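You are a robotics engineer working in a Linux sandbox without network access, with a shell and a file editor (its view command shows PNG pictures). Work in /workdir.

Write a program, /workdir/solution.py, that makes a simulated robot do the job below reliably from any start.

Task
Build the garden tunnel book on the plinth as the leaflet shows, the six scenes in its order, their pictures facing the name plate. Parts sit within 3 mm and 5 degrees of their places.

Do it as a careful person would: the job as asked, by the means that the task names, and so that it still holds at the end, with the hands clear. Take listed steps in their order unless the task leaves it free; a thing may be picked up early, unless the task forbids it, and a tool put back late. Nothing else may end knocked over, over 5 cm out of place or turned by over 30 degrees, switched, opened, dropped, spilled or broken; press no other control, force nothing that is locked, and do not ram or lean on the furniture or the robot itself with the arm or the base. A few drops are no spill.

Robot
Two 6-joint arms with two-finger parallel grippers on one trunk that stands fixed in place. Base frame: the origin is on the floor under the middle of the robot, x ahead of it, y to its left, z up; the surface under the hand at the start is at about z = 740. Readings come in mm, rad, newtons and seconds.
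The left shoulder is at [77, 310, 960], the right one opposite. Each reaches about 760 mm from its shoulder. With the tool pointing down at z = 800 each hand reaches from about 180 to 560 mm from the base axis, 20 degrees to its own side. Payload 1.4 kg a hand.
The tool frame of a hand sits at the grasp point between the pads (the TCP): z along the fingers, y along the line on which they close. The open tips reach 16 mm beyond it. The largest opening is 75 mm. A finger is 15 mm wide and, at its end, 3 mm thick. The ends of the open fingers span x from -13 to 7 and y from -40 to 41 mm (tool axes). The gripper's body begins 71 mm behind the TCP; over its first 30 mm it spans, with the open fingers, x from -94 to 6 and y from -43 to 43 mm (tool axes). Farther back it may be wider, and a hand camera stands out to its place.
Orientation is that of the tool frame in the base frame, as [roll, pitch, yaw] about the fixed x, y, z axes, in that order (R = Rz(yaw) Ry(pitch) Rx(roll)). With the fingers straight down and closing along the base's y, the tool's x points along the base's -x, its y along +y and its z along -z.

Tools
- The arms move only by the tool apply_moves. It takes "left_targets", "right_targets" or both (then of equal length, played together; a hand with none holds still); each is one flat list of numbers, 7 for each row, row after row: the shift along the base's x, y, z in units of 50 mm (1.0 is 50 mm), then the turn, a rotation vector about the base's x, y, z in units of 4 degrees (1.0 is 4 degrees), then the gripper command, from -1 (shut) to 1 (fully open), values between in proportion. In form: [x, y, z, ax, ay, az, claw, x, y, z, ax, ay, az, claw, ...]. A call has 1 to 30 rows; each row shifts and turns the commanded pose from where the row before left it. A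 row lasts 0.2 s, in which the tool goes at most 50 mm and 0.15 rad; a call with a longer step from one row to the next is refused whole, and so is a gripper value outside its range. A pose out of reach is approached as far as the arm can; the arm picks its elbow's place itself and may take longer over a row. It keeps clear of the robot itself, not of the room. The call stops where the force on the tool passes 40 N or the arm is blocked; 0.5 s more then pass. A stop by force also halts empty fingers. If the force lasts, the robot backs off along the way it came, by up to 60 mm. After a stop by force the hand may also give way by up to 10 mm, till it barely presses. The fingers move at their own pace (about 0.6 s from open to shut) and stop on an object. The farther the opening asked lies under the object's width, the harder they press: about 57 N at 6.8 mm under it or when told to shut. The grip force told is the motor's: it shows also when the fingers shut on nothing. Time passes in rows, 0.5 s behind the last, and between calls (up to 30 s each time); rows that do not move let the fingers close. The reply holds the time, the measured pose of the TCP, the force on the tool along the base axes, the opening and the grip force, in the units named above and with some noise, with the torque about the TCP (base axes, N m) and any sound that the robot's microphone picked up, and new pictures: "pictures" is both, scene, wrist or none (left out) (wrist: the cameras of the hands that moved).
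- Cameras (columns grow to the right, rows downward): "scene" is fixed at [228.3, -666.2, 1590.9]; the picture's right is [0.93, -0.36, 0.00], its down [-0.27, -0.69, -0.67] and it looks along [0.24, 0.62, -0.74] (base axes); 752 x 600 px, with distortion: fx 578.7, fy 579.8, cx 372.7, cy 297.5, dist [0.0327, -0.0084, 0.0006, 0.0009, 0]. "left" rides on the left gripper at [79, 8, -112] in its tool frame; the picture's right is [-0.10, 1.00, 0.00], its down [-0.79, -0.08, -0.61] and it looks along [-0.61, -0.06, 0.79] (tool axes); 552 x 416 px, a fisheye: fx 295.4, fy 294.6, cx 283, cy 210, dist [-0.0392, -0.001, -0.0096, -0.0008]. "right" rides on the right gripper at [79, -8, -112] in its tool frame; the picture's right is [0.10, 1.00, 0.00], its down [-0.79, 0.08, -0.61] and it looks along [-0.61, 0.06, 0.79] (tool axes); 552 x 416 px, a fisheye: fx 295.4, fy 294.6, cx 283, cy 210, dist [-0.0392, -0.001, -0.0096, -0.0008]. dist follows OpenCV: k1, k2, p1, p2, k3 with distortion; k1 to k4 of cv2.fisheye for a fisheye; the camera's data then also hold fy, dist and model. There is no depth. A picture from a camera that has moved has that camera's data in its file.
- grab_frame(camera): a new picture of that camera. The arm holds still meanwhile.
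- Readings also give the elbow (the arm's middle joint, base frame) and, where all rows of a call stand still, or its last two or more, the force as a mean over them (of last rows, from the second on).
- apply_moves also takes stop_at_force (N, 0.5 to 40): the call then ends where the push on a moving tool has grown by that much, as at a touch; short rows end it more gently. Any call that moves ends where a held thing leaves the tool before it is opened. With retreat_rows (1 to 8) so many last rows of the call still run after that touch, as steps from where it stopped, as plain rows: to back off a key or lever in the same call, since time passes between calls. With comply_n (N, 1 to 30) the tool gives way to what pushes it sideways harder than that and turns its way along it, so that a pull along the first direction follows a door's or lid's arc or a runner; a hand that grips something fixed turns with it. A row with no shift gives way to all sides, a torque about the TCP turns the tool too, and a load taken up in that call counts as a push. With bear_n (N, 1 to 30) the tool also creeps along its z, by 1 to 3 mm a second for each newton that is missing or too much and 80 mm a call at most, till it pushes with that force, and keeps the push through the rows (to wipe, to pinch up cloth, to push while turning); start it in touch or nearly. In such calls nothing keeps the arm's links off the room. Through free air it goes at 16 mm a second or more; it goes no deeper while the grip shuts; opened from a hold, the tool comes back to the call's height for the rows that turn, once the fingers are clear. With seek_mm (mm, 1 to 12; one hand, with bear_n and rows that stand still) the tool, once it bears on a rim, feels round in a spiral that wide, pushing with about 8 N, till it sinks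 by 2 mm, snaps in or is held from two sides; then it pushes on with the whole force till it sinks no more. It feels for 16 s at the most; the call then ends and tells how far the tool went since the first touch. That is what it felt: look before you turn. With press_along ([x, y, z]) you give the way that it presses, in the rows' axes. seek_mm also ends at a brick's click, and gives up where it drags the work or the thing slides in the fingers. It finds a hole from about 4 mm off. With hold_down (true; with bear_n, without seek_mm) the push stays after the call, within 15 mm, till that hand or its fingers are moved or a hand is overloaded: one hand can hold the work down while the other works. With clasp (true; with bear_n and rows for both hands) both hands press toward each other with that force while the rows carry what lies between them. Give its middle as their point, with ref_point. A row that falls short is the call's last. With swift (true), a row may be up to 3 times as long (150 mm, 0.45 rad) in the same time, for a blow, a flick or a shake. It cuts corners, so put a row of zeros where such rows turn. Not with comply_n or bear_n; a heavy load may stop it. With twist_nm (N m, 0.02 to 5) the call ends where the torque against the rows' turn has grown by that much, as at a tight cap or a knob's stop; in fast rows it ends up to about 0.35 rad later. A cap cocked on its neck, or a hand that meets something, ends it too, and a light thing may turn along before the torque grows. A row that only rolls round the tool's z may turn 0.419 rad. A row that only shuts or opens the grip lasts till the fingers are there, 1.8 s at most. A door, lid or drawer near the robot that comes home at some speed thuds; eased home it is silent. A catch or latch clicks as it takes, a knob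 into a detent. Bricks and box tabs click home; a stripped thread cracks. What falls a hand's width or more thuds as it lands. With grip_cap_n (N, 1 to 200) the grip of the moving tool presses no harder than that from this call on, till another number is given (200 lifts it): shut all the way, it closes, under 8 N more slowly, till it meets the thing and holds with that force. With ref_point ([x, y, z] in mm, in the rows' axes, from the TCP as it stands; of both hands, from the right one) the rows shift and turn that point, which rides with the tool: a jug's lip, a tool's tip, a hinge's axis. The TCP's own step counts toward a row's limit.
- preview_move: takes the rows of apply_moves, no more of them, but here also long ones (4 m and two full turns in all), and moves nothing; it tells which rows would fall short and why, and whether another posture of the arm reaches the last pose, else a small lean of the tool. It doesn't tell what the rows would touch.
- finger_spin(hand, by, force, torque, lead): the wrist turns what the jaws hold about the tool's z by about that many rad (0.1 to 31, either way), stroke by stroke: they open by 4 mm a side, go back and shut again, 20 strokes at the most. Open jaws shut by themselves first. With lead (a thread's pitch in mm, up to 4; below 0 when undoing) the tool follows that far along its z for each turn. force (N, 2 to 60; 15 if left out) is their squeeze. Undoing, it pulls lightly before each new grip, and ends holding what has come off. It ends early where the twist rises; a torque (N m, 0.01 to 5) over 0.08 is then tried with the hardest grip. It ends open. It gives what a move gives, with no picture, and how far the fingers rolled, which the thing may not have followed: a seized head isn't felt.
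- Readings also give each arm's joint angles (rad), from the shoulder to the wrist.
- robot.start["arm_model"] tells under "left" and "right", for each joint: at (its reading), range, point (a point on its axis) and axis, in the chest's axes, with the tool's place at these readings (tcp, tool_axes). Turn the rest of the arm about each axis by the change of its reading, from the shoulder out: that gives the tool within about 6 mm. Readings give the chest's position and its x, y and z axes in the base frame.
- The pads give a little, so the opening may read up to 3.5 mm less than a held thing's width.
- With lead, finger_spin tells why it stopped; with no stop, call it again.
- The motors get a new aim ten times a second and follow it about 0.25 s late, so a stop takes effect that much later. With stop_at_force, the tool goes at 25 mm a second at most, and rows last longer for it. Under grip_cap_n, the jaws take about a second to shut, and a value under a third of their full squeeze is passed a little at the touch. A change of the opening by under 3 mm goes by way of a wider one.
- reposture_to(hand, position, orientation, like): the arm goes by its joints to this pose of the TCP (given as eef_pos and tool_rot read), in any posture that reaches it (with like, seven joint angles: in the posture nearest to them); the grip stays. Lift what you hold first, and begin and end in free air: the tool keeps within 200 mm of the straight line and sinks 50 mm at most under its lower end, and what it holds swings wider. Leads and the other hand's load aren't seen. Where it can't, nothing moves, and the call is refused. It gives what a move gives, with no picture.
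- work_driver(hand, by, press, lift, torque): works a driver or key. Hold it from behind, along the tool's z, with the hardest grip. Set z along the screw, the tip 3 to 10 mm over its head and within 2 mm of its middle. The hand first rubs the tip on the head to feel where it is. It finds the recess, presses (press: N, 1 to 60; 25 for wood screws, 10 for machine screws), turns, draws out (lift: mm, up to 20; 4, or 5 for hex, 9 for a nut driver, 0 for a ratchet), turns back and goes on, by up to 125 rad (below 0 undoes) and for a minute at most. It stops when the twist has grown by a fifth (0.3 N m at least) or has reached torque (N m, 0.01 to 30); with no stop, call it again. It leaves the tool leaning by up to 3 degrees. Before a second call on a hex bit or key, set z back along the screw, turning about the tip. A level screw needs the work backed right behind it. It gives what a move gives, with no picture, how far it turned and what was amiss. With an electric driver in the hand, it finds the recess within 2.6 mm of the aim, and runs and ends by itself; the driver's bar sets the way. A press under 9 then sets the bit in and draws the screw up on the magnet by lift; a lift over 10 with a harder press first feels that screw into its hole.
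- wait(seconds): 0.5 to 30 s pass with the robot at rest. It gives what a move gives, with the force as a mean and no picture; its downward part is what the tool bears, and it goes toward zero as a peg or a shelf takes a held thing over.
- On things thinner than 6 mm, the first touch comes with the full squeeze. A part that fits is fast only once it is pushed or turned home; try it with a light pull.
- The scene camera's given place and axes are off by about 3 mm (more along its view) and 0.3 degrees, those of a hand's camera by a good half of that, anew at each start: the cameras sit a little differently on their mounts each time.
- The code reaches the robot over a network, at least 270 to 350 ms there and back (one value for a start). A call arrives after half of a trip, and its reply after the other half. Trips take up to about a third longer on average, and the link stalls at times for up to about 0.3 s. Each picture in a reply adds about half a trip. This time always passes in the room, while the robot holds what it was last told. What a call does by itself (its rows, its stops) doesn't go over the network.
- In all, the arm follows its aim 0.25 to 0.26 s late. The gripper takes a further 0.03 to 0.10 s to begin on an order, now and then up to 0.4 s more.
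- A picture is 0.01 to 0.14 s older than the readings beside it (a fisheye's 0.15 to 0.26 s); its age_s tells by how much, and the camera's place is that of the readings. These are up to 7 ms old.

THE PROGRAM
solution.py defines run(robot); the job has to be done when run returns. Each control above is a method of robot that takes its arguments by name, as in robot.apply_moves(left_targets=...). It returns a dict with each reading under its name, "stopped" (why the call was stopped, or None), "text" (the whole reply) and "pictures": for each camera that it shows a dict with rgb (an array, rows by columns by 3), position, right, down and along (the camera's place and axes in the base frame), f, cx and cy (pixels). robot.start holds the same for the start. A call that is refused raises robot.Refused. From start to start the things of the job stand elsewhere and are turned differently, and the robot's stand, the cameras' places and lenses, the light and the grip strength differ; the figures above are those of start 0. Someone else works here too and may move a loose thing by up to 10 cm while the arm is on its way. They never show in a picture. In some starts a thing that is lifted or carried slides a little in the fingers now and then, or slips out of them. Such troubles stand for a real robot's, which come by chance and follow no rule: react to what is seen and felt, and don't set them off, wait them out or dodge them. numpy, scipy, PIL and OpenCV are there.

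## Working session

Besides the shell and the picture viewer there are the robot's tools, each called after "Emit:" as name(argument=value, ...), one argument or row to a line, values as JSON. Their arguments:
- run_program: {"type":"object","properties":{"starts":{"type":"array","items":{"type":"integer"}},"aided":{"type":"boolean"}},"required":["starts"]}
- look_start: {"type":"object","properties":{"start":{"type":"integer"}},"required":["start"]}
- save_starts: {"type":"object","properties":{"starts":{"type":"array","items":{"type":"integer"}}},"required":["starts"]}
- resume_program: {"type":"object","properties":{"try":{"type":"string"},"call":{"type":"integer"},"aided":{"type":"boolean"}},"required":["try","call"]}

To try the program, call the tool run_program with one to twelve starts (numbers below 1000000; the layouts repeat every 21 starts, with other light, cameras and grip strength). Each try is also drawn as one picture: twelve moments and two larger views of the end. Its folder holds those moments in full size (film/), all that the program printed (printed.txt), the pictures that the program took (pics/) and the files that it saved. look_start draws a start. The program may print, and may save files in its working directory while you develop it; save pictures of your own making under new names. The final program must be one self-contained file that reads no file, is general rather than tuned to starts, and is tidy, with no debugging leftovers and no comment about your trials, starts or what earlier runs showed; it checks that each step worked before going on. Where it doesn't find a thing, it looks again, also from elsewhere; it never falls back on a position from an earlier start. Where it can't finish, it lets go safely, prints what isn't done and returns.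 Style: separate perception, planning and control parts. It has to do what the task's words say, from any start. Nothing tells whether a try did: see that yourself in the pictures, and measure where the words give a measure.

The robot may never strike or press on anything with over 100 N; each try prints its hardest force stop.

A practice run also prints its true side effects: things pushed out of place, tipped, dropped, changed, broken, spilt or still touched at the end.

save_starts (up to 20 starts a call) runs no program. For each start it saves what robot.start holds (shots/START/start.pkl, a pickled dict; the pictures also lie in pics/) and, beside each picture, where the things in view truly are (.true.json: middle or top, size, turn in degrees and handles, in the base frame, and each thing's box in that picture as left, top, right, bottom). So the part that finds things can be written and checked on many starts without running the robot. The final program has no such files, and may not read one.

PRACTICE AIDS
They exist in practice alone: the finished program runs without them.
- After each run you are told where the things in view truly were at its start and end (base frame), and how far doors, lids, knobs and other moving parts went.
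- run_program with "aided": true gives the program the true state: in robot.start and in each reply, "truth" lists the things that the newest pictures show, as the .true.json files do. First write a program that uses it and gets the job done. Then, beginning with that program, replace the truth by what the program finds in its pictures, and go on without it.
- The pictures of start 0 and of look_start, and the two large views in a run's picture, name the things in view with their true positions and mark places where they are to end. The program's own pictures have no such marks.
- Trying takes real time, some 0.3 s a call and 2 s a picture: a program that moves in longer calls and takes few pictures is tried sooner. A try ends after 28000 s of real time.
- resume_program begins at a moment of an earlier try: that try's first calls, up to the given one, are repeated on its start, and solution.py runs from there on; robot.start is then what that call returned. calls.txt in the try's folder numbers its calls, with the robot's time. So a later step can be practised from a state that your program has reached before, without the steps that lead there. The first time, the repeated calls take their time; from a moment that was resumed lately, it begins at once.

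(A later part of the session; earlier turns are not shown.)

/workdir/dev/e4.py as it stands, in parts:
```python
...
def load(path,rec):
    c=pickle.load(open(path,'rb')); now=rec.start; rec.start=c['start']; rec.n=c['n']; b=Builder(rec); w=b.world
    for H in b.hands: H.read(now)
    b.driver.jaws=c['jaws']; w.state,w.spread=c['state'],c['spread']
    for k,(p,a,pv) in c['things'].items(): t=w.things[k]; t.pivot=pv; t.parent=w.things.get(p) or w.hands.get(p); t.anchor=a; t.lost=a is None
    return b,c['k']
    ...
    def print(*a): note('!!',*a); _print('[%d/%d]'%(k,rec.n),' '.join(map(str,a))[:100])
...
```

```bash
cd /workdir; cat src/b_models.py src/g_control.py; cat dev/t58.py; cat dev/t57.py
```

```text
# ---------------------------------------------------------------- the kit: shapes made of convex pieces

COLOURS = dict(   # of faces that look up, in a light in which the table has its colour
    table=(135, 160, 135), board=(100, 105, 98), rim=(186, 172, 112), holder=(178, 145, 90),
    wood=(102, 77, 51), brass=(250, 222, 86), slot=(25, 14, 7), wall=(235, 242, 205),
    groove=(80, 74, 54), roof=(85, 132, 85), ridge=(4, 12, 3), gold=(290, 236, 86),
    blue=(180, 248, 264), yellow=(248, 210, 62), green=(136, 204, 110), purple=(164, 130, 194),
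    pink=(304, 184, 202), cream=(340, 336, 262), fence=(300, 340, 260), card=(148, 146, 112),
    gripper=(30, 30, 26))
WALLS = ("first wall", "second wall")
SCENES = ("blue", "yellow", "green", "purple", "pink", "cream")   # from the back to the name plate
BOARDS = {   # where each board's holders are, and what stands in them
    "wall board": {"first wall": (-50, 0), "second wall": (-105.3, 0),
                   "green": (70, -66), "yellow": (70, -22), "pink": (70, 22), "blue": (70, 66)},
    "roof board": {"purple": (-72.3, -43.5), "cream": (-72.3, 22.5), "crest": (58.2, 65.8)}}
BOARD_TOP, HOLDER_FLOOR = 6.7, 8.7


def corners(*spans):
    return list(itertools.product(*spans))


def both(half, middle=0):
    return middle - half, middle + half


def box(colour, xs, ys, zs):
    return colour, corners(xs, ys, zs)


def sheet(colour, outline, half):
    return colour, [(x, y, z) for x, z in outline for y in both(half)]


def plinth_pieces():
    """The name plate is on the side of -y."""
    return [box("wood", both(79.75), both(63.65), (1.65, 12)), box("wood", both(74), both(60), (12, 26)),
            box("brass", both(30), (-60.5, -60), (14.5, 24.5)),
            *(box("slot", both(4, x), both(40), (25, 26.02)) for x in both(53))]


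def wall_pieces():
    """A plate with a foot below, a tab on top and flared grooves on the side of +x."""
    grooves = (np.arange(6) - 2.5) * 16
    lows = [(-50, -48)] + [(y + 1.6, y + 4) for y in grooves]
    highs = [(y - 1.6, y - 4) for y in grooves] + [(50, 48)]
    return [box("wall", both(4), both(50), (14, 90)),
            ("wall", corners(both(4), both(20), (90, 96)) + corners(both(2.1), both(17.6), (100,))),
            ("wall", corners(both(4), both(39.5), (3, 14)) + corners(both(2), both(38), (0,))),
            *(("wall", corners((4, 11), (low[0], high[0]), (14, 81.4)) + corners((4, 11), (low[1], high[1]), (86,)))
              for low, high in zip(lows, highs)),
            *(box("groove", (4, 10.95), both(1.6, y), (14, 77.4)) for y in grooves)]


def roof_pieces():
    """A plate with six windows, two slots for the tabs and a slotted ridge."""
    plates = [(both(40.2), both(15))]
    for s in (-1, 1):
        plates += [(both(40.2), (s * 46.9, s * 54)), ((s * 40.2, s * 48.4), both(54)), ((s * 57.4, s * 66), both(54))]
        for t in (-1, 1):
            plates += [((s * 48.4, s * 57.4), (t * 20.6, t * 54)), ((s * 12.4, s * 15.5), (t * 15, t * 46.9))]
    return [box("roof", both(31.8), both(12), (6, 22)), box("ridge", both(15.3), both(2.35), (21, 22.02)),
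            *(box("roof", xs, ys, (0, 6)) for xs, ys in plates)]


def board_pieces(name):
    pieces = [box("board", both(130), both(95), (BOARD_TOP - 0.3, BOARD_TOP)),
              box("rim", both(130), both(95), (0, BOARD_TOP - 0.3))]
    for part, (x, y) in BOARDS[name].items():
        long, wide, top = (9.7, 46, 23) if part in WALLS else (54.7, 7.6, 17.3) if part in SCENES else (21.8, 8.1, 19)
        pieces.append(box("holder", both(long, x), both(wide, y), (BOARD_TOP, top)))
    return pieces


def scene_pieces(colour):
    """A frame with its cut-outs; the picture is on the side of -y."""
    sill = dict(blue=73.6, yellow=32, green=21, purple=16.5, pink=11, cream=10)[colour]
    outlines = [[(-45.5, 0), (-48, 2.5), (-48, sill), (48, sill), (48, 2.5), (45.5, 0)]]
    if colour != "blue":
        outlines += [corners(xs, zs) for xs, zs in
                     (((-48, -37), (sill, 73.6)), ((37, 48), (sill, 73.6)), (both(37), (67, 73.6)))]
    borders = dict(
        purple=[[(-22, 16.5), (-27, 23)], [(-27, 23), (-20, 31), (-27, 41)],
                [(-27, 41), (-18.5, 49), (-24, 58.5)], [(-24, 58.5), (-13, 67)]],
        pink=[[(23, 11), (28, 18)], [(28, 18), (21, 27), (29, 37)],
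              [(29, 37), (22, 47), (28, 57)], [(28, 57), (17, 67)]],
        cream=[[(s * x, z) for x, z in edge] for s in (-1, 1)
               for edge in ([(36.9, 44), (29, 60)], [(29, 60), (12, 67)])])
    outlines += [edge + [(37 * np.sign(x), z) for x, z in (edge[0], edge[-1])] for edge in borders.get(colour, [])]
    if colour == "yellow":
        outlines.append([(-20, 32), (-20, 42), (-6, 56), (8, 42), (8, 32)])
    pickets = [[(x - 2.5, 21), (x - 2.5, 30.5), (x, 33), (x + 2.5, 30.5), (x + 2.5, 21)] for x in range(-33, 34, 11)]
    return ([sheet(colour, outline, 1.1) for outline in outlines]
            + [sheet("fence", outline, 1.1) for outline in pickets if colour == "green"])


def crest_pieces():
    head = [(s * x, z) for s in (-1, 1) for x, z in ((14.7, 17.5), (23.4, 26.5), (17.3, 41.3))] + [(0, 47)]
    return [("gold", corners(both(14.7), both(2), (2, 17.5)) + corners(both(13), both(1.3), (0,))),
            sheet("gold", head, 2)]


def finger_pieces(sign):
    """One finger from its tip upward; its pad lies in the plane y = 0."""
    cuts = [(15, 5.75, -6.5, 0.1, 0.1, 2.8), (-12.8, 6.7, -28.4, 0.45, 0.45, 7.0),
            (-51, 7.0, -66, 2.8, 4.1, 22.5), (-66, 7.0, -96, 3.7, 4.1, 24.5)]
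    rings = [[(front, sign * a, z), (back, sign * b, z), *corners((front, back), (sign * thick,), (z,))]
             for z, front, back, a, b, thick in cuts]
    return [("gripper", low + high) for low, high in zip(rings, rings[1:])]


def palm_pieces():
    return [box("gripper", (-96, 7), both(46), (-101, -57))]


def kit():
    """The shape of each thing on the table, by name."""
    shapes = {"plinth": Shape(plinth_pieces()), "roof": Shape(roof_pieces()), "crest": Shape(crest_pieces())}
    shapes.update({name: Shape(board_pieces(name)) for name in BOARDS})
    shapes.update({name: Shape(wall_pieces()) for name in WALLS})
    shapes.update({name: Shape(scene_pieces(name), back="card") for name in SCENES})
    return shapes


# ---------------------------------------------------------------- control: moving the hands

class Trouble(Exception):
    """A step has not worked."""


def change(a, b):
    """The shift and turn from one pose to another, in the base's axes."""
    return np.r_[b[:3, 3] - a[:3, 3], Rotation.from_matrix(b[:3, :3] @ a[:3, :3].T).as_rotvec(degrees=True)]


class Driver:
    """Moves the hands to true poses and hands the readings on to the estimate."""
    ROW_MM, ROW_DEG, OPEN = 40.0, 7.5, 75.0

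    def __init__(self, robot, world):
        self.robot, self.world = robot, world
        self.jaws = {side: self.OPEN for side in SIDES}
        self.lag = {side: np.zeros(6) for side in SIDES}

    def call(self, control, **arguments):
        try:
            return control(**arguments)
        except self.robot.Refused as refusal:
            raise Trouble(f"the robot has refused: {refusal}") from None

    def play(self, hand, readings, rest=1, **options):
        """Sends the steps along these readings, and then rows that stand still."""
        goals = [hand.reading] + readings
        goals += goals[-1:] * rest
        steps = [change(a, b) for a, b in zip(goals, goals[1:])]
        rows = [[*six[:3] / 50, *six[3:] / 4, 2 * self.jaws[hand.side] / self.OPEN - 1] for six in steps]
        for first in range(0, len(rows), 30):
            goal = goals[min(first + 30, len(rows))]
            targets = {hand.side + "_targets": np.ravel(rows[first:first + 30]).tolist()}
            reply = self.call(self.robot.apply_moves, **targets, **options)
            for each in self.world.hands.values():
                each.read(reply)
            remark(reply, hand, goal)  # DEV
            if reply["stopped"]:
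                self.lag[hand.side] = np.zeros(6)
                raise Trouble(f"the {hand.side} arm has stopped: {reply['stopped']}")
            if gap(hand.reading, goal)[0] > 45:
                raise Trouble(f"the {hand.side} hand has not got to its place")
        self.lag[hand.side] += change(hand.reading, goals[-1])

    def follow(self, hand, *legs):
        """Plays the legs of a path with as few rows as keep close to it, pausing at the end of each."""
        rows = [hand.reading]
        for leg in filter(None, legs):
            fine = rows[-1:]
            for reading in map(hand.reading_for, leg):
                start = fine[-1]
                far, angle = gap(start, reading)
                count = int(max(far / self.ROW_MM, angle / self.ROW_DEG) * 4) + 1
                fine += [blend(start, reading, (k + 1) / count) for k in range(count)]
            for here, after in zip(fine[1:], fine[2:]):
                far, angle = gap(rows[-1], after)
                bend = gap(rows[-1], here)[0] + gap(here, after)[0] - far
                if far > self.ROW_MM or angle > self.ROW_DEG or bend > 0.7:
                    rows.append(here)
            rows += fine[-1:] * 2
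        self.play(hand, rows[1:], rest=0)

    def glide(self, hand, poses, pace, **options):
        """Moves the tool in straight lines through true poses, by so many mm a row."""
        rows = [hand.reading]
        for pose in poses:
            start, goal = rows[-1], hand.reading_for(pose)
            far, angle = gap(start, goal)
            count = int(max(far / pace, angle / 2.5)) + 1
            rows += [blend(start, goal, (k + 1) / count) for k in range(count)]
        self.play(hand, rows[1:], **options)

    def lift(self, hand, far):
        path = ladder(hand, hand.pose(), far)[1:]
        try:
            self.follow(hand, path)
        except Trouble:   # a finger that brushes what it has let go of ends the move
            if self.world.held(hand):
                raise
            self.follow(hand, path[-1:])

    def park(self, hand):
        if gap(hand.pose(), rest_pose(hand))[0] > 40:
            self.follow(hand, *route(self.world, hand, rest_pose(hand)))

    def make_way(self, hand):
        """Parks a hand; first the other one, if that is in its way."""
        other = self.world.other(hand)
        if leeway(self.world, hand, rest_pose(hand)) < min(0, leeway(self.world, other, rest_pose(other))):
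            self.park(other)
        self.park(hand)

    def travel(self, hand, pose, opening=None, legs=3):
        """Takes the tool up, over all things and down to a pose; the other hand makes way if it has to.
        The jaws change only when they are up."""
        if leeway(self.world, hand, pose) < APART:
            self.make_way(self.world.other(hand))
        path = route(self.world, hand, pose)[:legs]
        if opening is not None and opening != self.jaws[hand.side]:
            self.follow(hand, path.pop(0))
            self.jaws[hand.side] = opening
        self.follow(hand, *path)

    def set_jaws(self, hand, opening, **options):
        self.jaws[hand.side] = opening
        self.play(hand, [], rest=2, **options)
        self.lag[hand.side] = np.zeros(6)

    def relax(self, hand, sink):
        """Takes back the pull that the soft joints have built up since the jaws were set, and sinks a little."""
        back, pose = shift(z=-sink) @ step(-self.lag[hand.side]), hand.pose()
        self.follow(hand, [frame(back[:3, :3] @ pose[:3, :3], pose[:3, 3] + back[:3, 3])])

    def snap(self, hand):
        return Picture(self.call(self.robot.grab_frame, camera=hand.side)["pictures"][hand.side])
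# replays a run; at each look at a held part scores slide hypotheses (also upward ones, to mimic real slides)
import sys,pickle,os,io,contextlib,time,numpy as np
for run in sys.argv[1:]:
    d='/workdir/runs/'+run; L=pickle.load(open(d+'/log.pkl','rb'))
    class Fake:
        Refused=Exception; start=L[0][1]; i=0
        def __getattr__(s,k):
            def f(**kw):
                s.i+=1; assert L[s.i][1]['call']==k; return L[s.i][1]
            return f
    G={}; exec(open(d+'/solution.py').read(),G); fk=Fake(); W=G['World']; old=W.track; out=sys.stdout; R=[]; count={}
    def track(w,H,pic,*things):
        p=things[0]
        if isinstance(p.parent,G['Hand']):
            count[p.name]=k=count.get(p.name,0)+1; saved=w.save(); loc=p.local(); rec=dict(run=run,name=p.name,own=H is p.parent,k=k,n=L[fk.i][1]['n'],h={}); t=time.process_time()
            for dz in ((-35,-28,-21,-14,-7,0,3.5,7,14,21,28) if 'wall' in p.name else (-14,-7,0,3.5,7,14)):
                p.anchor=p.anchor@G['shift'](z=dz); w.loosen(p,(0,0,2,0,0,0))
                o=w.observe(H,pic,[p]); z=G['unstep'](G['inv'](loc)@p.local())[2]
                if p in o:
                    O=o[p]; flat=np.abs(p.shape.tangents[O.index,2])<.7; rec['h'][dz]=(O.share.sum(),O.share@O.hits,O.share@flat,O.share@(O.hits&flat),z)
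                else: rec['h'][dz]=(0,0,0,0,z)
                w.restore(saved)
            rec['t']=time.process_time()-t; o=old(w,H,pic,*things); rec['dz']=G['unstep'](G['inv'](loc)@p.local())[2]; R.append(rec); return o
        return old(w,H,pic,*things)
    W.track=track; os.makedirs('/tmp/x%d'%os.getpid(),exist_ok=True); os.chdir('/tmp/x%d'%os.getpid())
    try:
        with contextlib.redirect_stdout(io.StringIO()): G['run'](fk)
    except Exception as e: print(run,repr(e))
    pickle.dump(R,open(d+'/slides.pkl','wb')); print(run,len(R),round(sum(r['t'] for r in R)),flush=True)
import sys,pickle,os,io,contextlib,numpy as np
d='/workdir/runs/'+sys.argv[1]; L=pickle.load(open(d+'/log.pkl','rb'))
class Fake:
    Refused=Exception; start=L[0][1]; i=0
    def __getattr__(s,k):
        def f(**kw):
            s.i+=1; assert L[s.i][1]['call']==k; return L[s.i][1]
        return f
G={}; exec(open(d+'/solution.py').read(),G); fk=Fake(); W=G['World']; old=W.track; out=sys.stdout
N={}; exec(open('/workdir/dev/lib.py').read(),N)
import types,inspect
src=open('/workdir/dev/lib.py').read(); a=src.index('    def guesses('); b=src.index('    def plate_side(')
exec('class New:\n'+src[a:b],G); count={}
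def track(w,H,pic,*things):
    p=things[0]
    if p.name in G['WALLS'] and isinstance(p.parent,G['Hand']):
        count[p.name]=k=count.get(p.name,0)+1
        if k<=5:
            saved=w.save(); line='%s %s %d: '%(p.name,H.side,k); og=W.guesses; W.guesses=G['New'].guesses
            for dz,rot in ((0,0),(8,0),(14,0),(20,0),(26,0),(32,0),(14,6),(22,-6)):
                w.restore(saved); true=p.local(); p.anchor=p.anchor@G['shift'](z=dz)@G['turn'](y=rot)
                o=G['New'].track(w,H,pic,*things); e=G['unstep'](G['inv'](true)@p.local())
                line+='%d/%d->%.0f,%.0f(%d%%) '%(dz,rot,np.linalg.norm(e[:3]),np.linalg.norm(e[3:]),100*G['support'](o,[p]))
            w.restore(saved); W.guesses=og; print(line,file=out,flush=True)
    return old(w,H,pic,*things)
W.track=track; os.makedirs('/tmp/x',exist_ok=True); os.chdir('/tmp/x'); G['LAST']=5
with contextlib.redirect_stdout(io.StringIO()): G['run'](fk)
```

```bash
cd /workdir; cat src/c_perception.py
```

```text
# ---------------------------------------------------------------- perception: pictures and edges

def tone(rgb):
    """Brightness and two hues as logarithms: their steps do not depend on the light."""
    log = np.log(np.asarray(rgb, np.float32) + 12)
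    red, green, blue = log[..., 0], log[..., 1], log[..., 2]
    return np.stack([(red + green + blue) / 3, 2 * (red - green), 1.5 * ((red + green) / 2 - blue)], -1)


class Picture:
    """A picture of a hand's fisheye camera."""
    RADIUS = 283

    def __init__(self, data):
        self.rgb = data["rgb"].astype(np.float32)
        self.focal = np.array([data["f"], data["fy"]])
        self.centre = np.array([data["cx"], data["cy"]])
        self.dist = np.array(data["dist"], float)
        axes = np.transpose([data["right"], data["down"], data["along"]])
        self.pose = frame(Rotation.from_matrix(axes).as_matrix(), data["position"])

    def stretch(self, angle):
        square, k = np.minimum(angle, 1.3) ** 2, self.dist
        return 1 + square * (k[0] + square * (k[1] + square * (k[2] + square * k[3])))

    def project(self, points):
        off = np.hypot(points[..., 0], points[..., 1]) + 1e-9
        angle = np.arctan2(off, points[..., 2])
        return points[..., :2] * (angle * self.stretch(angle) / off)[..., None] * self.focal + self.centre

    def rays(self, pixels):
        flat = (pixels - self.centre) / self.focal
        off = angle = np.linalg.norm(flat, axis=-1, keepdims=True) + 1e-9
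        for _ in range(6):
            angle = off / self.stretch(angle)
        return np.concatenate([flat * np.sin(angle) / off, np.cos(angle)], -1)

    def shows(self, pixels):
        size = self.rgb.shape[1::-1]
        inside = ((pixels > 3) & (pixels < np.subtract(size, 4))).all(-1)
        return inside & (np.linalg.norm(pixels - self.centre, axis=-1) < self.RADIUS)

    def sample(self, pixels):
        pixels = pixels.astype(np.float32)
        return cv2.remap(self.rgb, pixels[..., 0], pixels[..., 1], cv2.INTER_LINEAR,
                         borderMode=cv2.BORDER_REPLICATE)

    def edges(self, pixels, normals, steps, reach):
        """Along each normal: where edges lie, and how well each matches the expected step of tone."""
        offsets = np.arange(-reach - 2, reach + 2.01, 0.5)
        lines = pixels[:, None] + offsets[:, None] * normals[:, None]
        aside = (normals[:, ::-1] * (1, -1))[:, None]
        profile = sum(self.sample(lines + k * aside) for k in (-1, 0, 1)) / 3
        tones = tone(profile)
        change = tones[:, 4:] - tones[:, :-4]
        size = np.linalg.norm(steps, axis=1, keepdims=True)
        match = np.einsum("nsc,nc->ns", change, steps / size)
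        likeness = match / (np.linalg.norm(change, axis=2) + 0.02)
        slope = np.linalg.norm(profile[:, 4:] - profile[:, :-4], axis=2) * (match > 0)
        before, here, after = slope[:, :-2], slope[:, 1:-1], slope[:, 2:]
        fine = np.clip(0.25 * (after - before) / np.maximum(2 * here - after - before, 1e-6), -0.5, 0.5)
        quality = np.clip((match - 0.04) / (0.35 * size), 0, 1) * np.clip((likeness - 0.3) / 0.4, 0, 1)
        return offsets[3:-3] + fine, quality[:, 1:-1] * ((here > before) & (here >= after))


class Shape:
    """A solid made of convex pieces, with points along its edges."""
    SPACING = 2.5

    def __init__(self, pieces, back=None):
        self.hulls = [np.array(vertices, float) for _, vertices in pieces]
        every = np.concatenate(self.hulls)
        self.low, self.high = every.min(0) - 0.1, every.max(0) + 0.1
        self.middle = (self.low + self.high) / 2
        planes, points, tangents = [], [], []
        self.tags = []  # DEV
        for vertices in self.hulls:
            hull = ConvexHull(vertices)
            planes.append(np.unique(hull.equations.round(6) + 0.0, axis=0))
            for (face, corner), other in np.ndenumerate(hull.neighbors):
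                if other > face and hull.equations[face, :3] @ hull.equations[other, :3] < 0.9999:
                    a, b = vertices[np.delete(hull.simplices[face], corner)]
                    length = np.linalg.norm(b - a)
                    count = round(length / self.SPACING)
                    points += [a + (b - a) * (k + 0.5) / count for k in range(count)]
                    tangents += [(b - a) / length] * count
                    self.tags += [(len(planes) - 1, *np.delete(hull.simplices[face], corner), (k + .5) / count) for k in range(count)]  # DEV
        most = max(map(len, planes))
        self.planes = np.array([np.resize(p, (most, 4)) for p in planes], np.float32)
        self.points, self.tangents = np.array(points), np.array(tangents)
        self.vertices = every[ConvexHull(every).vertices]
        self.colours = np.array([[COLOURS[colour]] * most for colour, _ in pieces], np.float32)
        if back:
            self.colours[self.planes[..., 1] > 0.9] = COLOURS[back]

    def cast(self, origin, rays):
        """The rays that hit, with depth, colour and normal of each hit."""
        with np.errstate(divide="ignore", invalid="ignore"):
            a, b = (self.low - origin) / rays, (self.high - origin) / rays
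            near = np.flatnonzero(np.maximum(np.minimum(a, b).max(1), 0) < np.maximum(a, b).min(1))
            normals = self.planes[..., :3]
            slope = normals.transpose(1, 0, 2) @ rays[near].T.astype(np.float32)
            depth = -(normals @ origin.astype(np.float32) + self.planes[..., 3]).T[..., None] / slope
        entries = np.where(slope < 0, depth, -np.inf)
        entry, leave = entries.max(0), np.where(slope >= 0, depth, np.inf).min(0)
        entry = np.where((entry < leave) & (entry > 0), entry, np.inf)
        hit = np.flatnonzero(np.isfinite(entry.min(0)))
        piece = entry[:, hit].argmin(0)
        face = entries[:, piece, hit].argmax(0)
        return near[hit], entry[piece, hit], self.colours[piece, face], normals[piece, face]

    def clearance(self, points):
        """About how far each point lies outside the solid."""
        return (self.planes[..., :3] @ points.T + self.planes[..., 3:]).max(1).min(0)


def cast(solids, camera, rays):
    """Depth and expected colour along a camera's rays; solids are pairs of shape and pose."""
    depth = (TABLE - 5 - camera[2, 3]) / np.minimum(rays @ camera[2, :3], -1e-6)
    colour = np.tile(np.float32(COLOURS["table"]), (len(rays), 1))
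    for shape, pose in solids:
        local = inv(pose) @ camera
        index, far, paint, normal = shape.cast(local[:3, 3], rays @ local[:3, :3].T)
        front = far < depth[index]
        shade = 0.5 + 0.5 * np.clip(normal[front] @ pose[2, :3], -0.3, 1)
        depth[index[front]], colour[index[front]] = far[front], paint[front] * shade[:, None]
    return depth, colour


def visible_edges(picture, camera, solids, shape, pose):
    """Indices of a shape's edge points that should show, and the step of tone across each."""
    local = inv(camera) @ pose
    points = apply(local, shape.points)
    pixels = picture.project(points)
    index = np.flatnonzero(picture.shows(pixels))
    far = np.linalg.norm(points[index], axis=1)
    index = index[cast(solids, camera, points[index] / far[:, None])[0] > far - 0.4]
    along = picture.project(points[index] + shape.tangents[index] @ local[:3, :3].T) - pixels[index]
    normals = along[:, ::-1] * (-1, 1) / (np.linalg.norm(along, axis=1, keepdims=True) + 1e-9)
    beside = np.concatenate([pixels[index] + k * normals for k in (-1.6, -0.4, 0.4, 1.6)])
    tones = tone(cast(solids, camera, picture.rays(beside))[1]).reshape(4, -1, 3)
    steps = tones[2] - tones[1]
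    size = np.linalg.norm(steps, axis=1)
    clean = (size > 0.2) & (np.linalg.norm(tones[3] - tones[0] - steps, axis=1) < 0.5 * size)
    return index[clean], steps[clean]


class Outline:
    """One body's visible edge points in one picture, and the edges found near them."""

    def __init__(self, body, picture, camera, solids, mask):
        self.body, self.picture = body, picture
        pose = body.pose()
        index, steps = visible_edges(picture, camera, solids, body.shape, pose)
        pixels = picture.project(apply(inv(camera) @ pose, body.shape.points[index]))
        free = ~mask[pixels[:, 1].astype(int), pixels[:, 0].astype(int)] | isinstance(body, Finger)
        self.index, self.steps = index[free], steps[free]

    def search(self, camera, spread, limit):
        """Looks for edges as far as the uncertainty of the body's pose, or the limit in pixels, allows."""
        shape, picture = self.body.shape, self.picture
        local = inv(camera) @ self.body.pose()
        own = shape.points[self.index]
        points = apply(local, own)
        self.pixels = picture.project(points)
        moves = np.stack([picture.project(points + 0.01 * axis) - self.pixels for axis in local[:3, :3].T], 1) / 0.01
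        along = np.einsum("nc,ncp->np", shape.tangents[self.index], moves)
        length = np.linalg.norm(along, axis=1) + 1e-9
        self.normals = along[:, ::-1] * (-1, 1) / length[:, None]
        across = np.einsum("ncp,np->nc", moves, self.normals)
        self.slopes = np.c_[across, np.radians(np.cross(own - shape.middle, across))]
        self.share = np.minimum(length, 1)
        self.width = np.clip(np.sqrt(((self.slopes @ spread) * self.slopes).sum(1)), 0.6, limit)
        self.places, self.quality = picture.edges(self.pixels, self.normals, self.steps,
                                                  int(2.5 * self.width.max() + 2))

    def match(self, motion):
        """Information on the body's pose from the edges nearest to where a small motion puts it."""
        expected = self.slopes @ motion
        nearness = np.exp(-0.5 * ((self.places - expected[:, None]) / (1.5 * self.width[:, None])) ** 2)
        best = np.arange(len(expected)), (self.quality * nearness).argmax(1)
        found, quality = self.places[best], self.quality[best]
        miss = found - expected
        self.hits = (np.abs(miss) < 1) & (quality > 0.3)
        self.score = self.share @ self.hits / self.share.sum()
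        self.found, self.expected, self.good = found, expected, quality  # DEV
        weight = quality * self.share / (1 + (miss / self.width) ** 2) ** 2 / (2 * self.width) ** 2
        return (self.slopes.T * weight) @ self.slopes, (self.slopes.T * weight) @ found


class Scan:
    """A picture laid flat on a floor. Slides a thing's expected colours over it to find the thing."""
    CELL = 4.0
    LEAFLET = 715   # beyond this x stands the leaflet, as pale as a wall
    LOW, HIGH = np.array([130, -680]), np.array([780, 680])

    def __init__(self, picture, camera, solids, mask, floor):
        self.camera, self.level = camera, floor + 12
        self.cells, rays = self.grid(self.LOW, self.HIGH)
        pixels = picture.project(rays)
        self.valid = picture.shows(pixels) & (rays @ camera[2, :3] < -0.35)
        columns, rows = pixels[self.valid].astype(int).T
        depth, colours = cast(solids, camera, rays[self.valid])
        known = np.zeros_like(self.cells)
        known[self.valid] = colours
        self.valid[self.valid] = ~mask[rows, columns] & (
            camera[2, 3] + depth * (rays[self.valid] @ camera[2, :3]) < floor + 35)
        seen = cv2.blur(picture.sample(pixels), (2, 2)) / 2 + picture.sample(pixels) / 2
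        bare = self.valid & (known == COLOURS["table"]).all(-1) & (np.abs(self.cells[..., 0] - 430) < 230)
        self.tones = tone(seen * COLOURS["table"] / (np.median(seen[bare], axis=0) if bare.any() else 128))
        self.explained = self.likeness(known)
        self.gains = {}

    def grid(self, low, high):
        xs, ys = (np.arange(a, b + 0.1, self.CELL) for a, b in zip(low, high))
        cells = np.stack(np.broadcast_arrays(xs[:, None], ys, self.level), -1)
        rays = apply(inv(self.camera), cells)
        return cells, rays / np.linalg.norm(rays, axis=-1, keepdims=True)

    def likeness(self, colour):
        expected = tone(colour)
        spread = np.float32([0.45, 0.11, 0.13]) + 0.2 * np.abs(expected - tone(COLOURS["table"]))
        return np.exp(-0.5 * (((self.tones - expected) / spread) ** 2).sum(-1)) * self.valid

    def gain(self, colour):
        """For each cell: how much better a colour explains it than the known things do."""
        if colour not in self.gains:
            self.gains[colour] = self.likeness(colour) - self.explained
        return self.gains[colour]

    def cover(self, colour, points, normals):
        """How much a plate explains in each of its poses, given its points and its normal in each."""
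        gain = np.max([self.gain(tuple(shade * np.array(colour))) for shade in (0.65, 1)], axis=0)
        gain = np.pad((gain - 0.25 * self.valid) * (self.cells[..., 0] < self.LEAFLET), 1)
        rays = points - self.camera[:3, 3]
        flat = self.camera[:2, 3] + rays[..., :2] * (self.level - self.camera[2, 3]) / np.minimum(rays[..., 2:], -1)
        cells = np.clip((flat - self.LOW) / self.CELL + 1.5, 0, np.subtract(gain.shape, 1)).astype(int)
        far = np.linalg.norm(rays, axis=-1)
        facing = np.abs(np.einsum("npc,nc->np", rays, normals)) / far
        return (gain[cells[..., 0], cells[..., 1]] * (facing + 0.12) * (300 / far) ** 2).mean(1)

    def merits(self, group, pose):
        """For the group moved to each cell: the share of its area that explains the picture better."""
        points = np.concatenate([apply(pose @ local, shape.vertices) for shape, local in group])
        eye = self.camera[:3, 3]
        flat = eye + (points - eye) * (eye[2] - self.level) / np.maximum(eye[2] - points[:, 2:], 60)
        half = (np.abs(flat - pose[:3, 3]).max(0)[:2] // self.CELL + 4) * self.CELL
        cells, rays = self.grid(pose[:2, 3] - half, pose[:2, 3] + half)
        colours = cast([(shape, pose @ local) for shape, local in group], self.camera, rays.reshape(-1, 3))[1]
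        hit = (colours != COLOURS["table"]).any(1).reshape(cells.shape[:2])
        ring = cv2.dilate(hit.astype(np.uint8), np.ones((5, 5), np.uint8)) > hit
        layers = [(self.explained - 0.7 * self.valid, ring)]
        palette, index = np.unique((colours // 12 + 0.5) * 12, axis=0, return_inverse=True)
        for k, colour in enumerate(map(tuple, palette)):
            area = hit & (index.reshape(hit.shape) == k)
            if area.sum() > 0.015 * hit.sum():
                layers.append((self.gain(colour), area))
        return sum(cv2.filter2D(gain.astype(np.float32), -1, area.astype(np.float32), borderType=cv2.BORDER_CONSTANT)
                   for gain, area in layers) / max(hit.sum(), 1)

    def best(self, group, pose, yaws, radius):
        """Merit and pose of the best match, with the pose turned by each yaw and shifted by up to a radius."""
        near = np.linalg.norm(self.cells[..., :2] - pose[:2, 3], axis=-1) < radius
        found = []
        for yaw in yaws:
            turned = frame(turn(z=yaw)[:3, :3] @ pose[:3, :3], pose[:3, 3])
            merits = np.where(near, self.merits(group, turned), -1)
            cell = np.unravel_index(merits.argmax(), merits.shape)
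            found.append((merits[cell], shift(*self.cells[cell][:2] - pose[:2, 3]) @ turned))
        return max(found, key=lambda match: match[0])

    def nearby(self, group, pose):
        """Merit and pose of a group that may have been pushed away from a pose."""
        _, pose = self.best(group, pose, range(-90, 90, 10), 140)
        return self.best(group, pose, range(-9, 10, 3), 50)

    def anywhere(self, group):
        """Merit and pose of a group, whose first shape is about alike when turned round, anywhere in view."""
        spots = self.cells[self.valid][:, :2]
        middle = np.average(spots, 0, np.linalg.norm(spots - self.camera[:2, 3], axis=1) ** -2)
        _, pose = self.best(group[:1], shift(*middle, TABLE), range(0, 180, 9), np.inf)
        _, pose = self.best(group, pose, range(0, 360, 90), 100)
        return self.best(group, pose, range(-12, 13, 3), 50)


def tumbled(scans, wall, spot):
    """Merit and rough pose of a wall that has fallen near a spot: random poses are bred to fit all scans."""
    grid = np.array(corners((0,), range(-49, 50, 7), range(1, 100, 7)))
    plate = grid[wall.clearance(grid) < 0] * (0, 1, 1) - wall.middle * (0, 1, 1)
    dice = np.random.default_rng(len(scans))
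    places = dice.normal((*spot, TABLE + 30), (70, 70, 15), (12000, 3))
    turns = Rotation.from_quat(dice.normal(size=(len(places), 4)))
    for spread, kept in zip(np.geomspace(14, 1, 16), np.geomspace(300, 20, 16).astype(int)):
        rots = turns.as_matrix()
        points = places[:, None] + plate @ rots.transpose(0, 2, 1)
        merits = np.mean([scan.cover(COLOURS["wall"], points, rots[..., 0]) for scan in scans], axis=0)
        lowest = points[..., 2].min(1) - TABLE
        merits -= 0.01 * np.abs(lowest - np.clip(lowest, 3, 35))
        best = np.argsort(-merits)[:kept]
        found = merits[best[0]], frame(rots[best[0]], places[best[0]]) @ shift(*-wall.middle)
        parents = np.repeat(best, 2000 // kept)
        moves = dice.normal(0, spread, (len(parents), 6)) * dice.uniform(0, 1, (len(parents), 1))
        places = places[parents] + moves[:, :3]
        turns = Rotation.from_rotvec(1.5 * moves[:, 3:], degrees=True) * turns[parents]
    return found
```

```bash
cd /workdir; ls runs/*/slides.pkl; cat > dev/t59.py <<'EOF'
import pickle,glob,numpy as np
R=[r for f in sorted(glob.glob('/workdir/runs/*/slides.pkl')) for r in pickle.load(open(f,'rb'))]
print(len(R))
W=[r for r in R if 'wall' in r['name']]
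for r in W[:60]:
    h=r['h']
    print(r['run'][-3:],r['name'][:3],'own' if r['own'] else 'oth',r['k'],'dz %.1f'%r['dz'],' | '.join('%g: %d/%d z%.0f'%(d,h[d][1],h[d][0],h[d][4]) for d in (-14,-7,0,7,14,21,28)))
EOF
python dev/t59.py
```

```text
runs/026_start122/slides.pkl
runs/026_start124/slides.pkl
runs/026_start125/slides.pkl
runs/026_start126/slides.pkl
runs/026_start127/slides.pkl
runs/026_start128/slides.pkl
runs/026_start129/slides.pkl
runs/031_start136/slides.pkl
853
122 fir own 1 dz 0.8 -14: 16/170 z-14 | -7: 37/191 z-7 | 0: 104/226 z1 | 7: 96/180 z2 | 14: 18/179 z14 | 21: 6/147 z21 | 28: 3/116 z28
122 fir oth 2 dz -0.9 -14: 60/120 z-12 | -7: 60/112 z-11 | 0: 84/135 z1 | 7: 85/136 z5 | 14: 53/165 z15 | 21: 2/161 z21 | 28: 4/143 z28
122 fir own 3 dz 0.3 -14: 133/261 z-14 | -7: 144/250 z-7 | 0: 216/243 z1 | 7: 138/223 z8 | 14: 124/201 z13 | 21: 103/171 z21 | 28: 98/155 z28
122 fir oth 4 dz 0.0 -14: 37/104 z-14 | -7: 42/83 z-7 | 0: 93/131 z1 | 7: 58/134 z7 | 14: 43/134 z13 | 21: 31/136 z21 | 28: 26/157 z28
122 fir own 5 dz 0.1 -14: 88/217 z-14 | -7: 100/213 z-8 | 0: 159/189 z0 | 7: 73/160 z8 | 14: 46/129 z14 | 21: 22/96 z21 | 28: 35/87 z27
122 fir oth 6 dz 0.0 -14: 35/104 z-14 | -7: 43/80 z-7 | 0: 86/122 z0 | 7: 67/132 z6 | 14: 46/132 z12 | 21: 35/135 z21 | 28: 33/155 z28
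122 fir own 7 dz 0.1 -14: 76/206 z-13 | -7: 88/198 z-8 | 0: 178/210 z0 | 7: 112/198 z8 | 14: 101/184 z13 | 21: 101/172 z20 | 28: 99/147 z29
122 fir oth 8 dz 0.4 -14: 37/103 z-14 | -7: 42/103 z-7 | 0: 81/94 z1 | 7: 50/72 z7 | 14: 59/94 z11 | 21: 48/130 z19 | 28: 25/133 z28
122 fir own 9 dz -0.1 -14: 46/172 z-14 | -7: 64/162 z-8 | 0: 158/194 z-0 | 7: 114/200 z8 | 14: 105/187 z14 | 21: 102/171 z20 | 28: 103/149 z28
122 fir oth 10 dz -0.1 -14: 37/101 z-14 | -7: 45/98 z-7 | 0: 141/148 z-0 | 7: 48/72 z7 | 14: 39/78 z14 | 21: 57/129 z20 | 28: 31/132 z28
122 fir own 11 dz 0.0 -14: 43/163 z-14 | -7: 71/160 z-8 | 0: 154/192 z0 | 7: 91/182 z8 | 14: 110/186 z13 | 21: 103/172 z21 | 28: 99/142 z29
122 sec own 1 dz 1.2 -14: 14/174 z-14 | -7: 74/240 z-5 | 0: 121/227 z1 | 7: 123/227 z2 | 14: 17/189 z14 | 21: 7/153 z21 | 28: 2/114 z28
122 sec oth 2 dz 0.9 -14: 288/415 z-13 | -7: 342/454 z-6 | 0: 417/497 z2 | 7: 411/499 z3 | 14: 423/547 z12 | 21: 404/568 z21 | 28: 389/623 z28
122 sec own 3 dz -0.7 -14: 144/275 z-12 | -7: 164/273 z-7 | 0: 232/266 z-1 | 7: 146/243 z7 | 14: 133/230 z14 | 21: 112/192 z20 | 28: 94/145 z28
122 sec oth 4 dz 0.0 -14: 216/287 z-13 | -7: 255/321 z-7 | 0: 314/359 z-1 | 7: 321/396 z7 | 14: 302/421 z14 | 21: 295/449 z21 | 28: 291/478 z28
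122 sec own 5 dz -0.0 -14: 101/243 z-13 | -7: 127/243 z-8 | 0: 221/261 z0 | 7: 145/243 z8 | 14: 126/230 z13 | 21: 112/187 z21 | 28: 90/145 z29
122 sec oth 6 dz 0.0 -14: 179/253 z-14 | -7: 233/298 z-7 | 0: 293/338 z-0 | 7: 311/378 z8 | 14: 302/407 z13 | 21: 313/451 z21 | 28: 329/494 z28
122 sec own 7 dz 0.0 -14: 107/247 z-14 | -7: 129/245 z-7 | 0: 217/256 z0 | 7: 138/233 z8 | 14: 115/220 z13 | 21: 103/183 z20 | 28: 87/139 z28
122 sec oth 8 dz -0.0 -14: 167/236 z-14 | -7: 220/277 z-7 | 0: 273/318 z-0 | 7: 298/364 z7 | 14: 287/395 z13 | 21: 292/432 z21 | 28: 287/454 z28
122 sec own 9 dz -0.0 -14: 101/239 z-13 | -7: 127/240 z-7 | 0: 218/264 z0 | 7: 142/240 z8 | 14: 127/229 z13 | 21: 109/187 z21 | 28: 94/144 z29
122 sec oth 10 dz -0.1 -14: 175/251 z-14 | -7: 233/292 z-7 | 0: 284/333 z0 | 7: 309/376 z7 | 14: 305/408 z14 | 21: 305/443 z21 | 28: 300/474 z28
122 sec own 11 dz 0.0 -14: 103/245 z-13 | -7: 125/245 z-7 | 0: 224/266 z0 | 7: 142/243 z8 | 14: 125/229 z13 | 21: 111/185 z21 | 28: 88/147 z28
122 sec oth 12 dz 0.0 -14: 194/275 z-13 | -7: 242/314 z-6 | 0: 292/350 z0 | 7: 308/383 z8 | 14: 297/413 z14 | 21: 287/447 z21 | 28: 282/473 z28
122 sec own 13 dz -0.0 -14: 43/184 z-14 | -7: 73/182 z-7 | 0: 156/197 z0 | 7: 76/181 z8 | 14: 59/167 z14 | 21: 50/132 z20 | 28: 39/96 z28
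122 sec oth 14 dz 0.2 -14: 119/225 z-12 | -7: 152/238 z-6 | 0: 184/234 z0 | 7: 193/263 z7 | 14: 192/297 z14 | 21: 188/329 z20 | 28: 175/353 z28
122 sec own 15 dz -0.1 -14: 41/161 z-14 | -7: 60/156 z-7 | 0: 173/231 z0 | 7: 98/211 z8 | 14: 115/231 z12 | 21: 95/192 z20 | 28: 79/150 z28
122 sec oth 16 dz 0.2 -14: 102/201 z-14 | -7: 145/236 z-6 | 0: 172/220 z0 | 7: 179/245 z6 | 14: 181/283 z14 | 21: 173/313 z21 | 28: 158/331 z28
122 sec own 17 dz -0.2 -14: 40/160 z-14 | -7: 55/158 z-7 | 0: 166/231 z-0 | 7: 91/206 z7 | 14: 104/229 z14 | 21: 90/190 z20 | 28: 75/146 z28
124 fir own 1 dz 0.5 -14: 5/179 z-14 | -7: 107/245 z-0 | 0: 104/243 z0 | 7: 28/224 z7 | 14: 19/205 z14 | 21: 14/174 z21 | 28: 6/141 z28
124 fir oth 2 dz -0.1 -14: 38/108 z-14 | -7: 46/129 z-11 | 0: 72/136 z1 | 7: 77/136 z3 | 14: 0/134 z14 | 21: 0/166 z21 | 28: 0/160 z28
124 fir own 3 dz 0.3 -14: 141/296 z-12 | -7: 153/282 z-7 | 0: 219/274 z0 | 7: 192/271 z3 | 14: 122/241 z14 | 21: 111/205 z21 | 28: 103/177 z28
124 fir oth 4 dz 0.0 -14: 37/107 z-14 | -7: 42/86 z-7 | 0: 78/129 z0 | 7: 55/136 z7 | 14: 36/136 z14 | 21: 27/137 z21 | 28: 28/158 z28
124 fir own 5 dz -0.0 -14: 34/209 z-14 | -7: 90/224 z-7 | 0: 140/196 z0 | 7: 63/182 z8 | 14: 45/160 z14 | 21: 37/133 z21 | 28: 39/105 z29
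124 fir oth 6 dz 0.0 -14: 36/122 z-14 | -7: 42/106 z-7 | 0: 84/121 z1 | 7: 57/133 z7 | 14: 38/136 z14 | 21: 34/136 z21 | 28: 29/143 z28
124 fir own 7 dz 0.0 -14: 104/268 z-13 | -7: 120/252 z-7 | 0: 219/272 z0 | 7: 138/256 z7 | 14: 127/238 z13 | 21: 113/207 z20 | 28: 102/172 z29
124 fir oth 8 dz 0.4 -14: 39/106 z-14 | -7: 49/110 z-7 | 0: 90/112 z1 | 7: 51/93 z7 | 14: 47/119 z13 | 21: 43/130 z20 | 28: 31/135 z28
124 fir own 9 dz -0.2 -14: 28/185 z-14 | -7: 39/172 z-7 | 0: 180/235 z-0 | 7: 138/258 z8 | 14: 127/241 z13 | 21: 112/207 z20 | 28: 105/169 z28
124 fir oth 10 dz -0.2 -14: 37/102 z-14 | -7: 41/104 z-7 | 0: 140/166 z-0 | 7: 46/91 z7 | 14: 39/84 z13 | 21: 45/125 z20 | 28: 28/133 z28
124 fir own 11 dz -0.2 -14: 28/183 z-14 | -7: 39/173 z-7 | 0: 159/222 z-0 | 7: 100/223 z8 | 14: 111/240 z13 | 21: 96/204 z20 | 28: 87/171 z29
124 sec own 1 dz 0.9 -14: 9/179 z-14 | -7: 82/244 z-0 | 0: 96/248 z1 | 7: 24/227 z7 | 14: 11/204 z14 | 21: 13/174 z21 | 28: 7/142 z28
124 sec oth 2 dz -0.1 -14: 302/412 z-12 | -7: 344/460 z-7 | 0: 418/512 z1 | 7: 421/546 z7 | 14: 422/581 z14 | 21: 406/585 z21 | 28: 392/637 z27
124 sec own 3 dz -0.0 -14: 86/231 z-12 | -7: 123/264 z-7 | 0: 165/211 z1 | 7: 119/189 z3 | 14: 47/150 z13 | 21: 15/126 z21 | 28: 44/124 z28
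124 sec oth 4 dz -0.0 -14: 235/324 z-13 | -7: 289/364 z-7 | 0: 347/405 z-0 | 7: 369/460 z7 | 14: 357/481 z14 | 21: 351/510 z20 | 28: 342/531 z27
124 sec own 5 dz -0.0 -14: 52/215 z-14 | -7: 93/221 z-7 | 0: 170/223 z0 | 7: 86/195 z8 | 14: 111/237 z14 | 21: 109/210 z20 | 28: 93/171 z29
124 sec oth 6 dz -0.0 -14: 208/293 z-13 | -7: 257/327 z-6 | 0: 312/369 z0 | 7: 338/421 z7 | 14: 326/459 z14 | 21: 311/483 z21 | 28: 310/500 z28
124 sec own 7 dz -0.0 -14: 56/232 z-14 | -7: 81/212 z-7 | 0: 133/186 z0 | 7: 96/207 z8 | 14: 101/212 z14 | 21: 116/211 z20 | 28: 99/172 z29
124 sec oth 8 dz -0.2 -14: 110/232 z-14 | -7: 156/252 z-7 | 0: 197/269 z-0 | 7: 221/309 z7 | 14: 219/345 z15 | 21: 210/366 z21 | 28: 206/396 z28
124 sec own 9 dz 0.0 -14: 32/169 z-14 | -7: 46/167 z-7 | 0: 154/208 z0 | 7: 73/179 z8 | 14: 123/240 z13 | 21: 47/140 z20 | 28: 61/134 z28
124 sec oth 10 dz 0.3 -14: 106/218 z-14 | -7: 142/255 z-7 | 0: 197/270 z0 | 7: 207/284 z7 | 14: 213/317 z15 | 21: 205/346 z21 | 28: 195/375 z28
124 sec own 11 dz -0.2 -14: 31/167 z-14 | -7: 38/161 z-7 | 0: 165/216 z-1 | 7: 79/188 z7 | 14: 75/177 z12 | 21: 42/140 z20 | 28: 24/88 z28
125 fir own 1 dz 0.9 -14: 65/255 z-14 | -7: 113/280 z-6 | 0: 154/260 z1 | 7: 98/157 z2 | 14: 42/221 z14 | 21: 10/109 z21 | 28: 7/157 z28
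125 fir oth 2 dz 0.5 -14: 521/842 z-13 | -7: 580/841 z-6 | 0: 632/829 z2 | 7: 594/813 z9 | 14: 589/805 z10 | 21: 452/797 z21 | 28: 382/744 z29
125 fir own 3 dz 0.0 -14: 176/305 z-12 | -7: 197/296 z-7 | 0: 155/180 z-0 | 7: 74/166 z9 | 14: 69/155 z13 | 21: 53/132 z21 | 28: 128/181 z28
125 fir oth 4 dz -0.0 -14: 515/751 z-14 | -7: 570/739 z-6 | 0: 628/764 z-1 | 7: 601/780 z7 | 14: 503/753 z15 | 21: 445/732 z21 | 28: 380/725 z28
125 fir own 5 dz -0.1 -14: 91/211 z-12 | -7: 108/211 z-8 | 0: 132/161 z-0 | 7: 57/147 z8 | 14: 53/133 z13 | 21: 35/108 z21 | 28: 27/83 z27
125 fir oth 6 dz -0.0 -14: 540/744 z-13 | -7: 574/735 z-7 | 0: 644/788 z-0 | 7: 598/775 z7 | 14: 504/756 z14 | 21: 446/731 z21 | 28: 377/725 z28
125 fir own 7 dz -0.0 -14: 76/201 z-12 | -7: 100/204 z-8 | 0: 176/201 z-0 | 7: 97/190 z8 | 14: 91/180 z12 | 21: 38/113 z21 | 28: 36/95 z28
125 fir oth 8 dz -0.1 -14: 535/692 z-13 | -7: 590/730 z-7 | 0: 677/779 z-0 | 7: 579/698 z7 | 14: 521/744 z14 | 21: 456/714 z21 | 28: 396/691 z27
125 fir own 9 dz -0.0 -14: 69/184 z-12 | -7: 88/184 z-8 | 0: 150/180 z0 | 7: 71/171 z8 | 14: 73/159 z13 | 21: 60/131 z21 | 28: 52/110 z28
125 fir oth 10 dz 0.3 -14: 515/661 z-13 | -7: 582/713 z-6 | 0: 680/783 z0 | 7: 580/699 z8 | 14: 515/727 z15 | 21: 467/715 z21 | 28: 398/687 z27
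```

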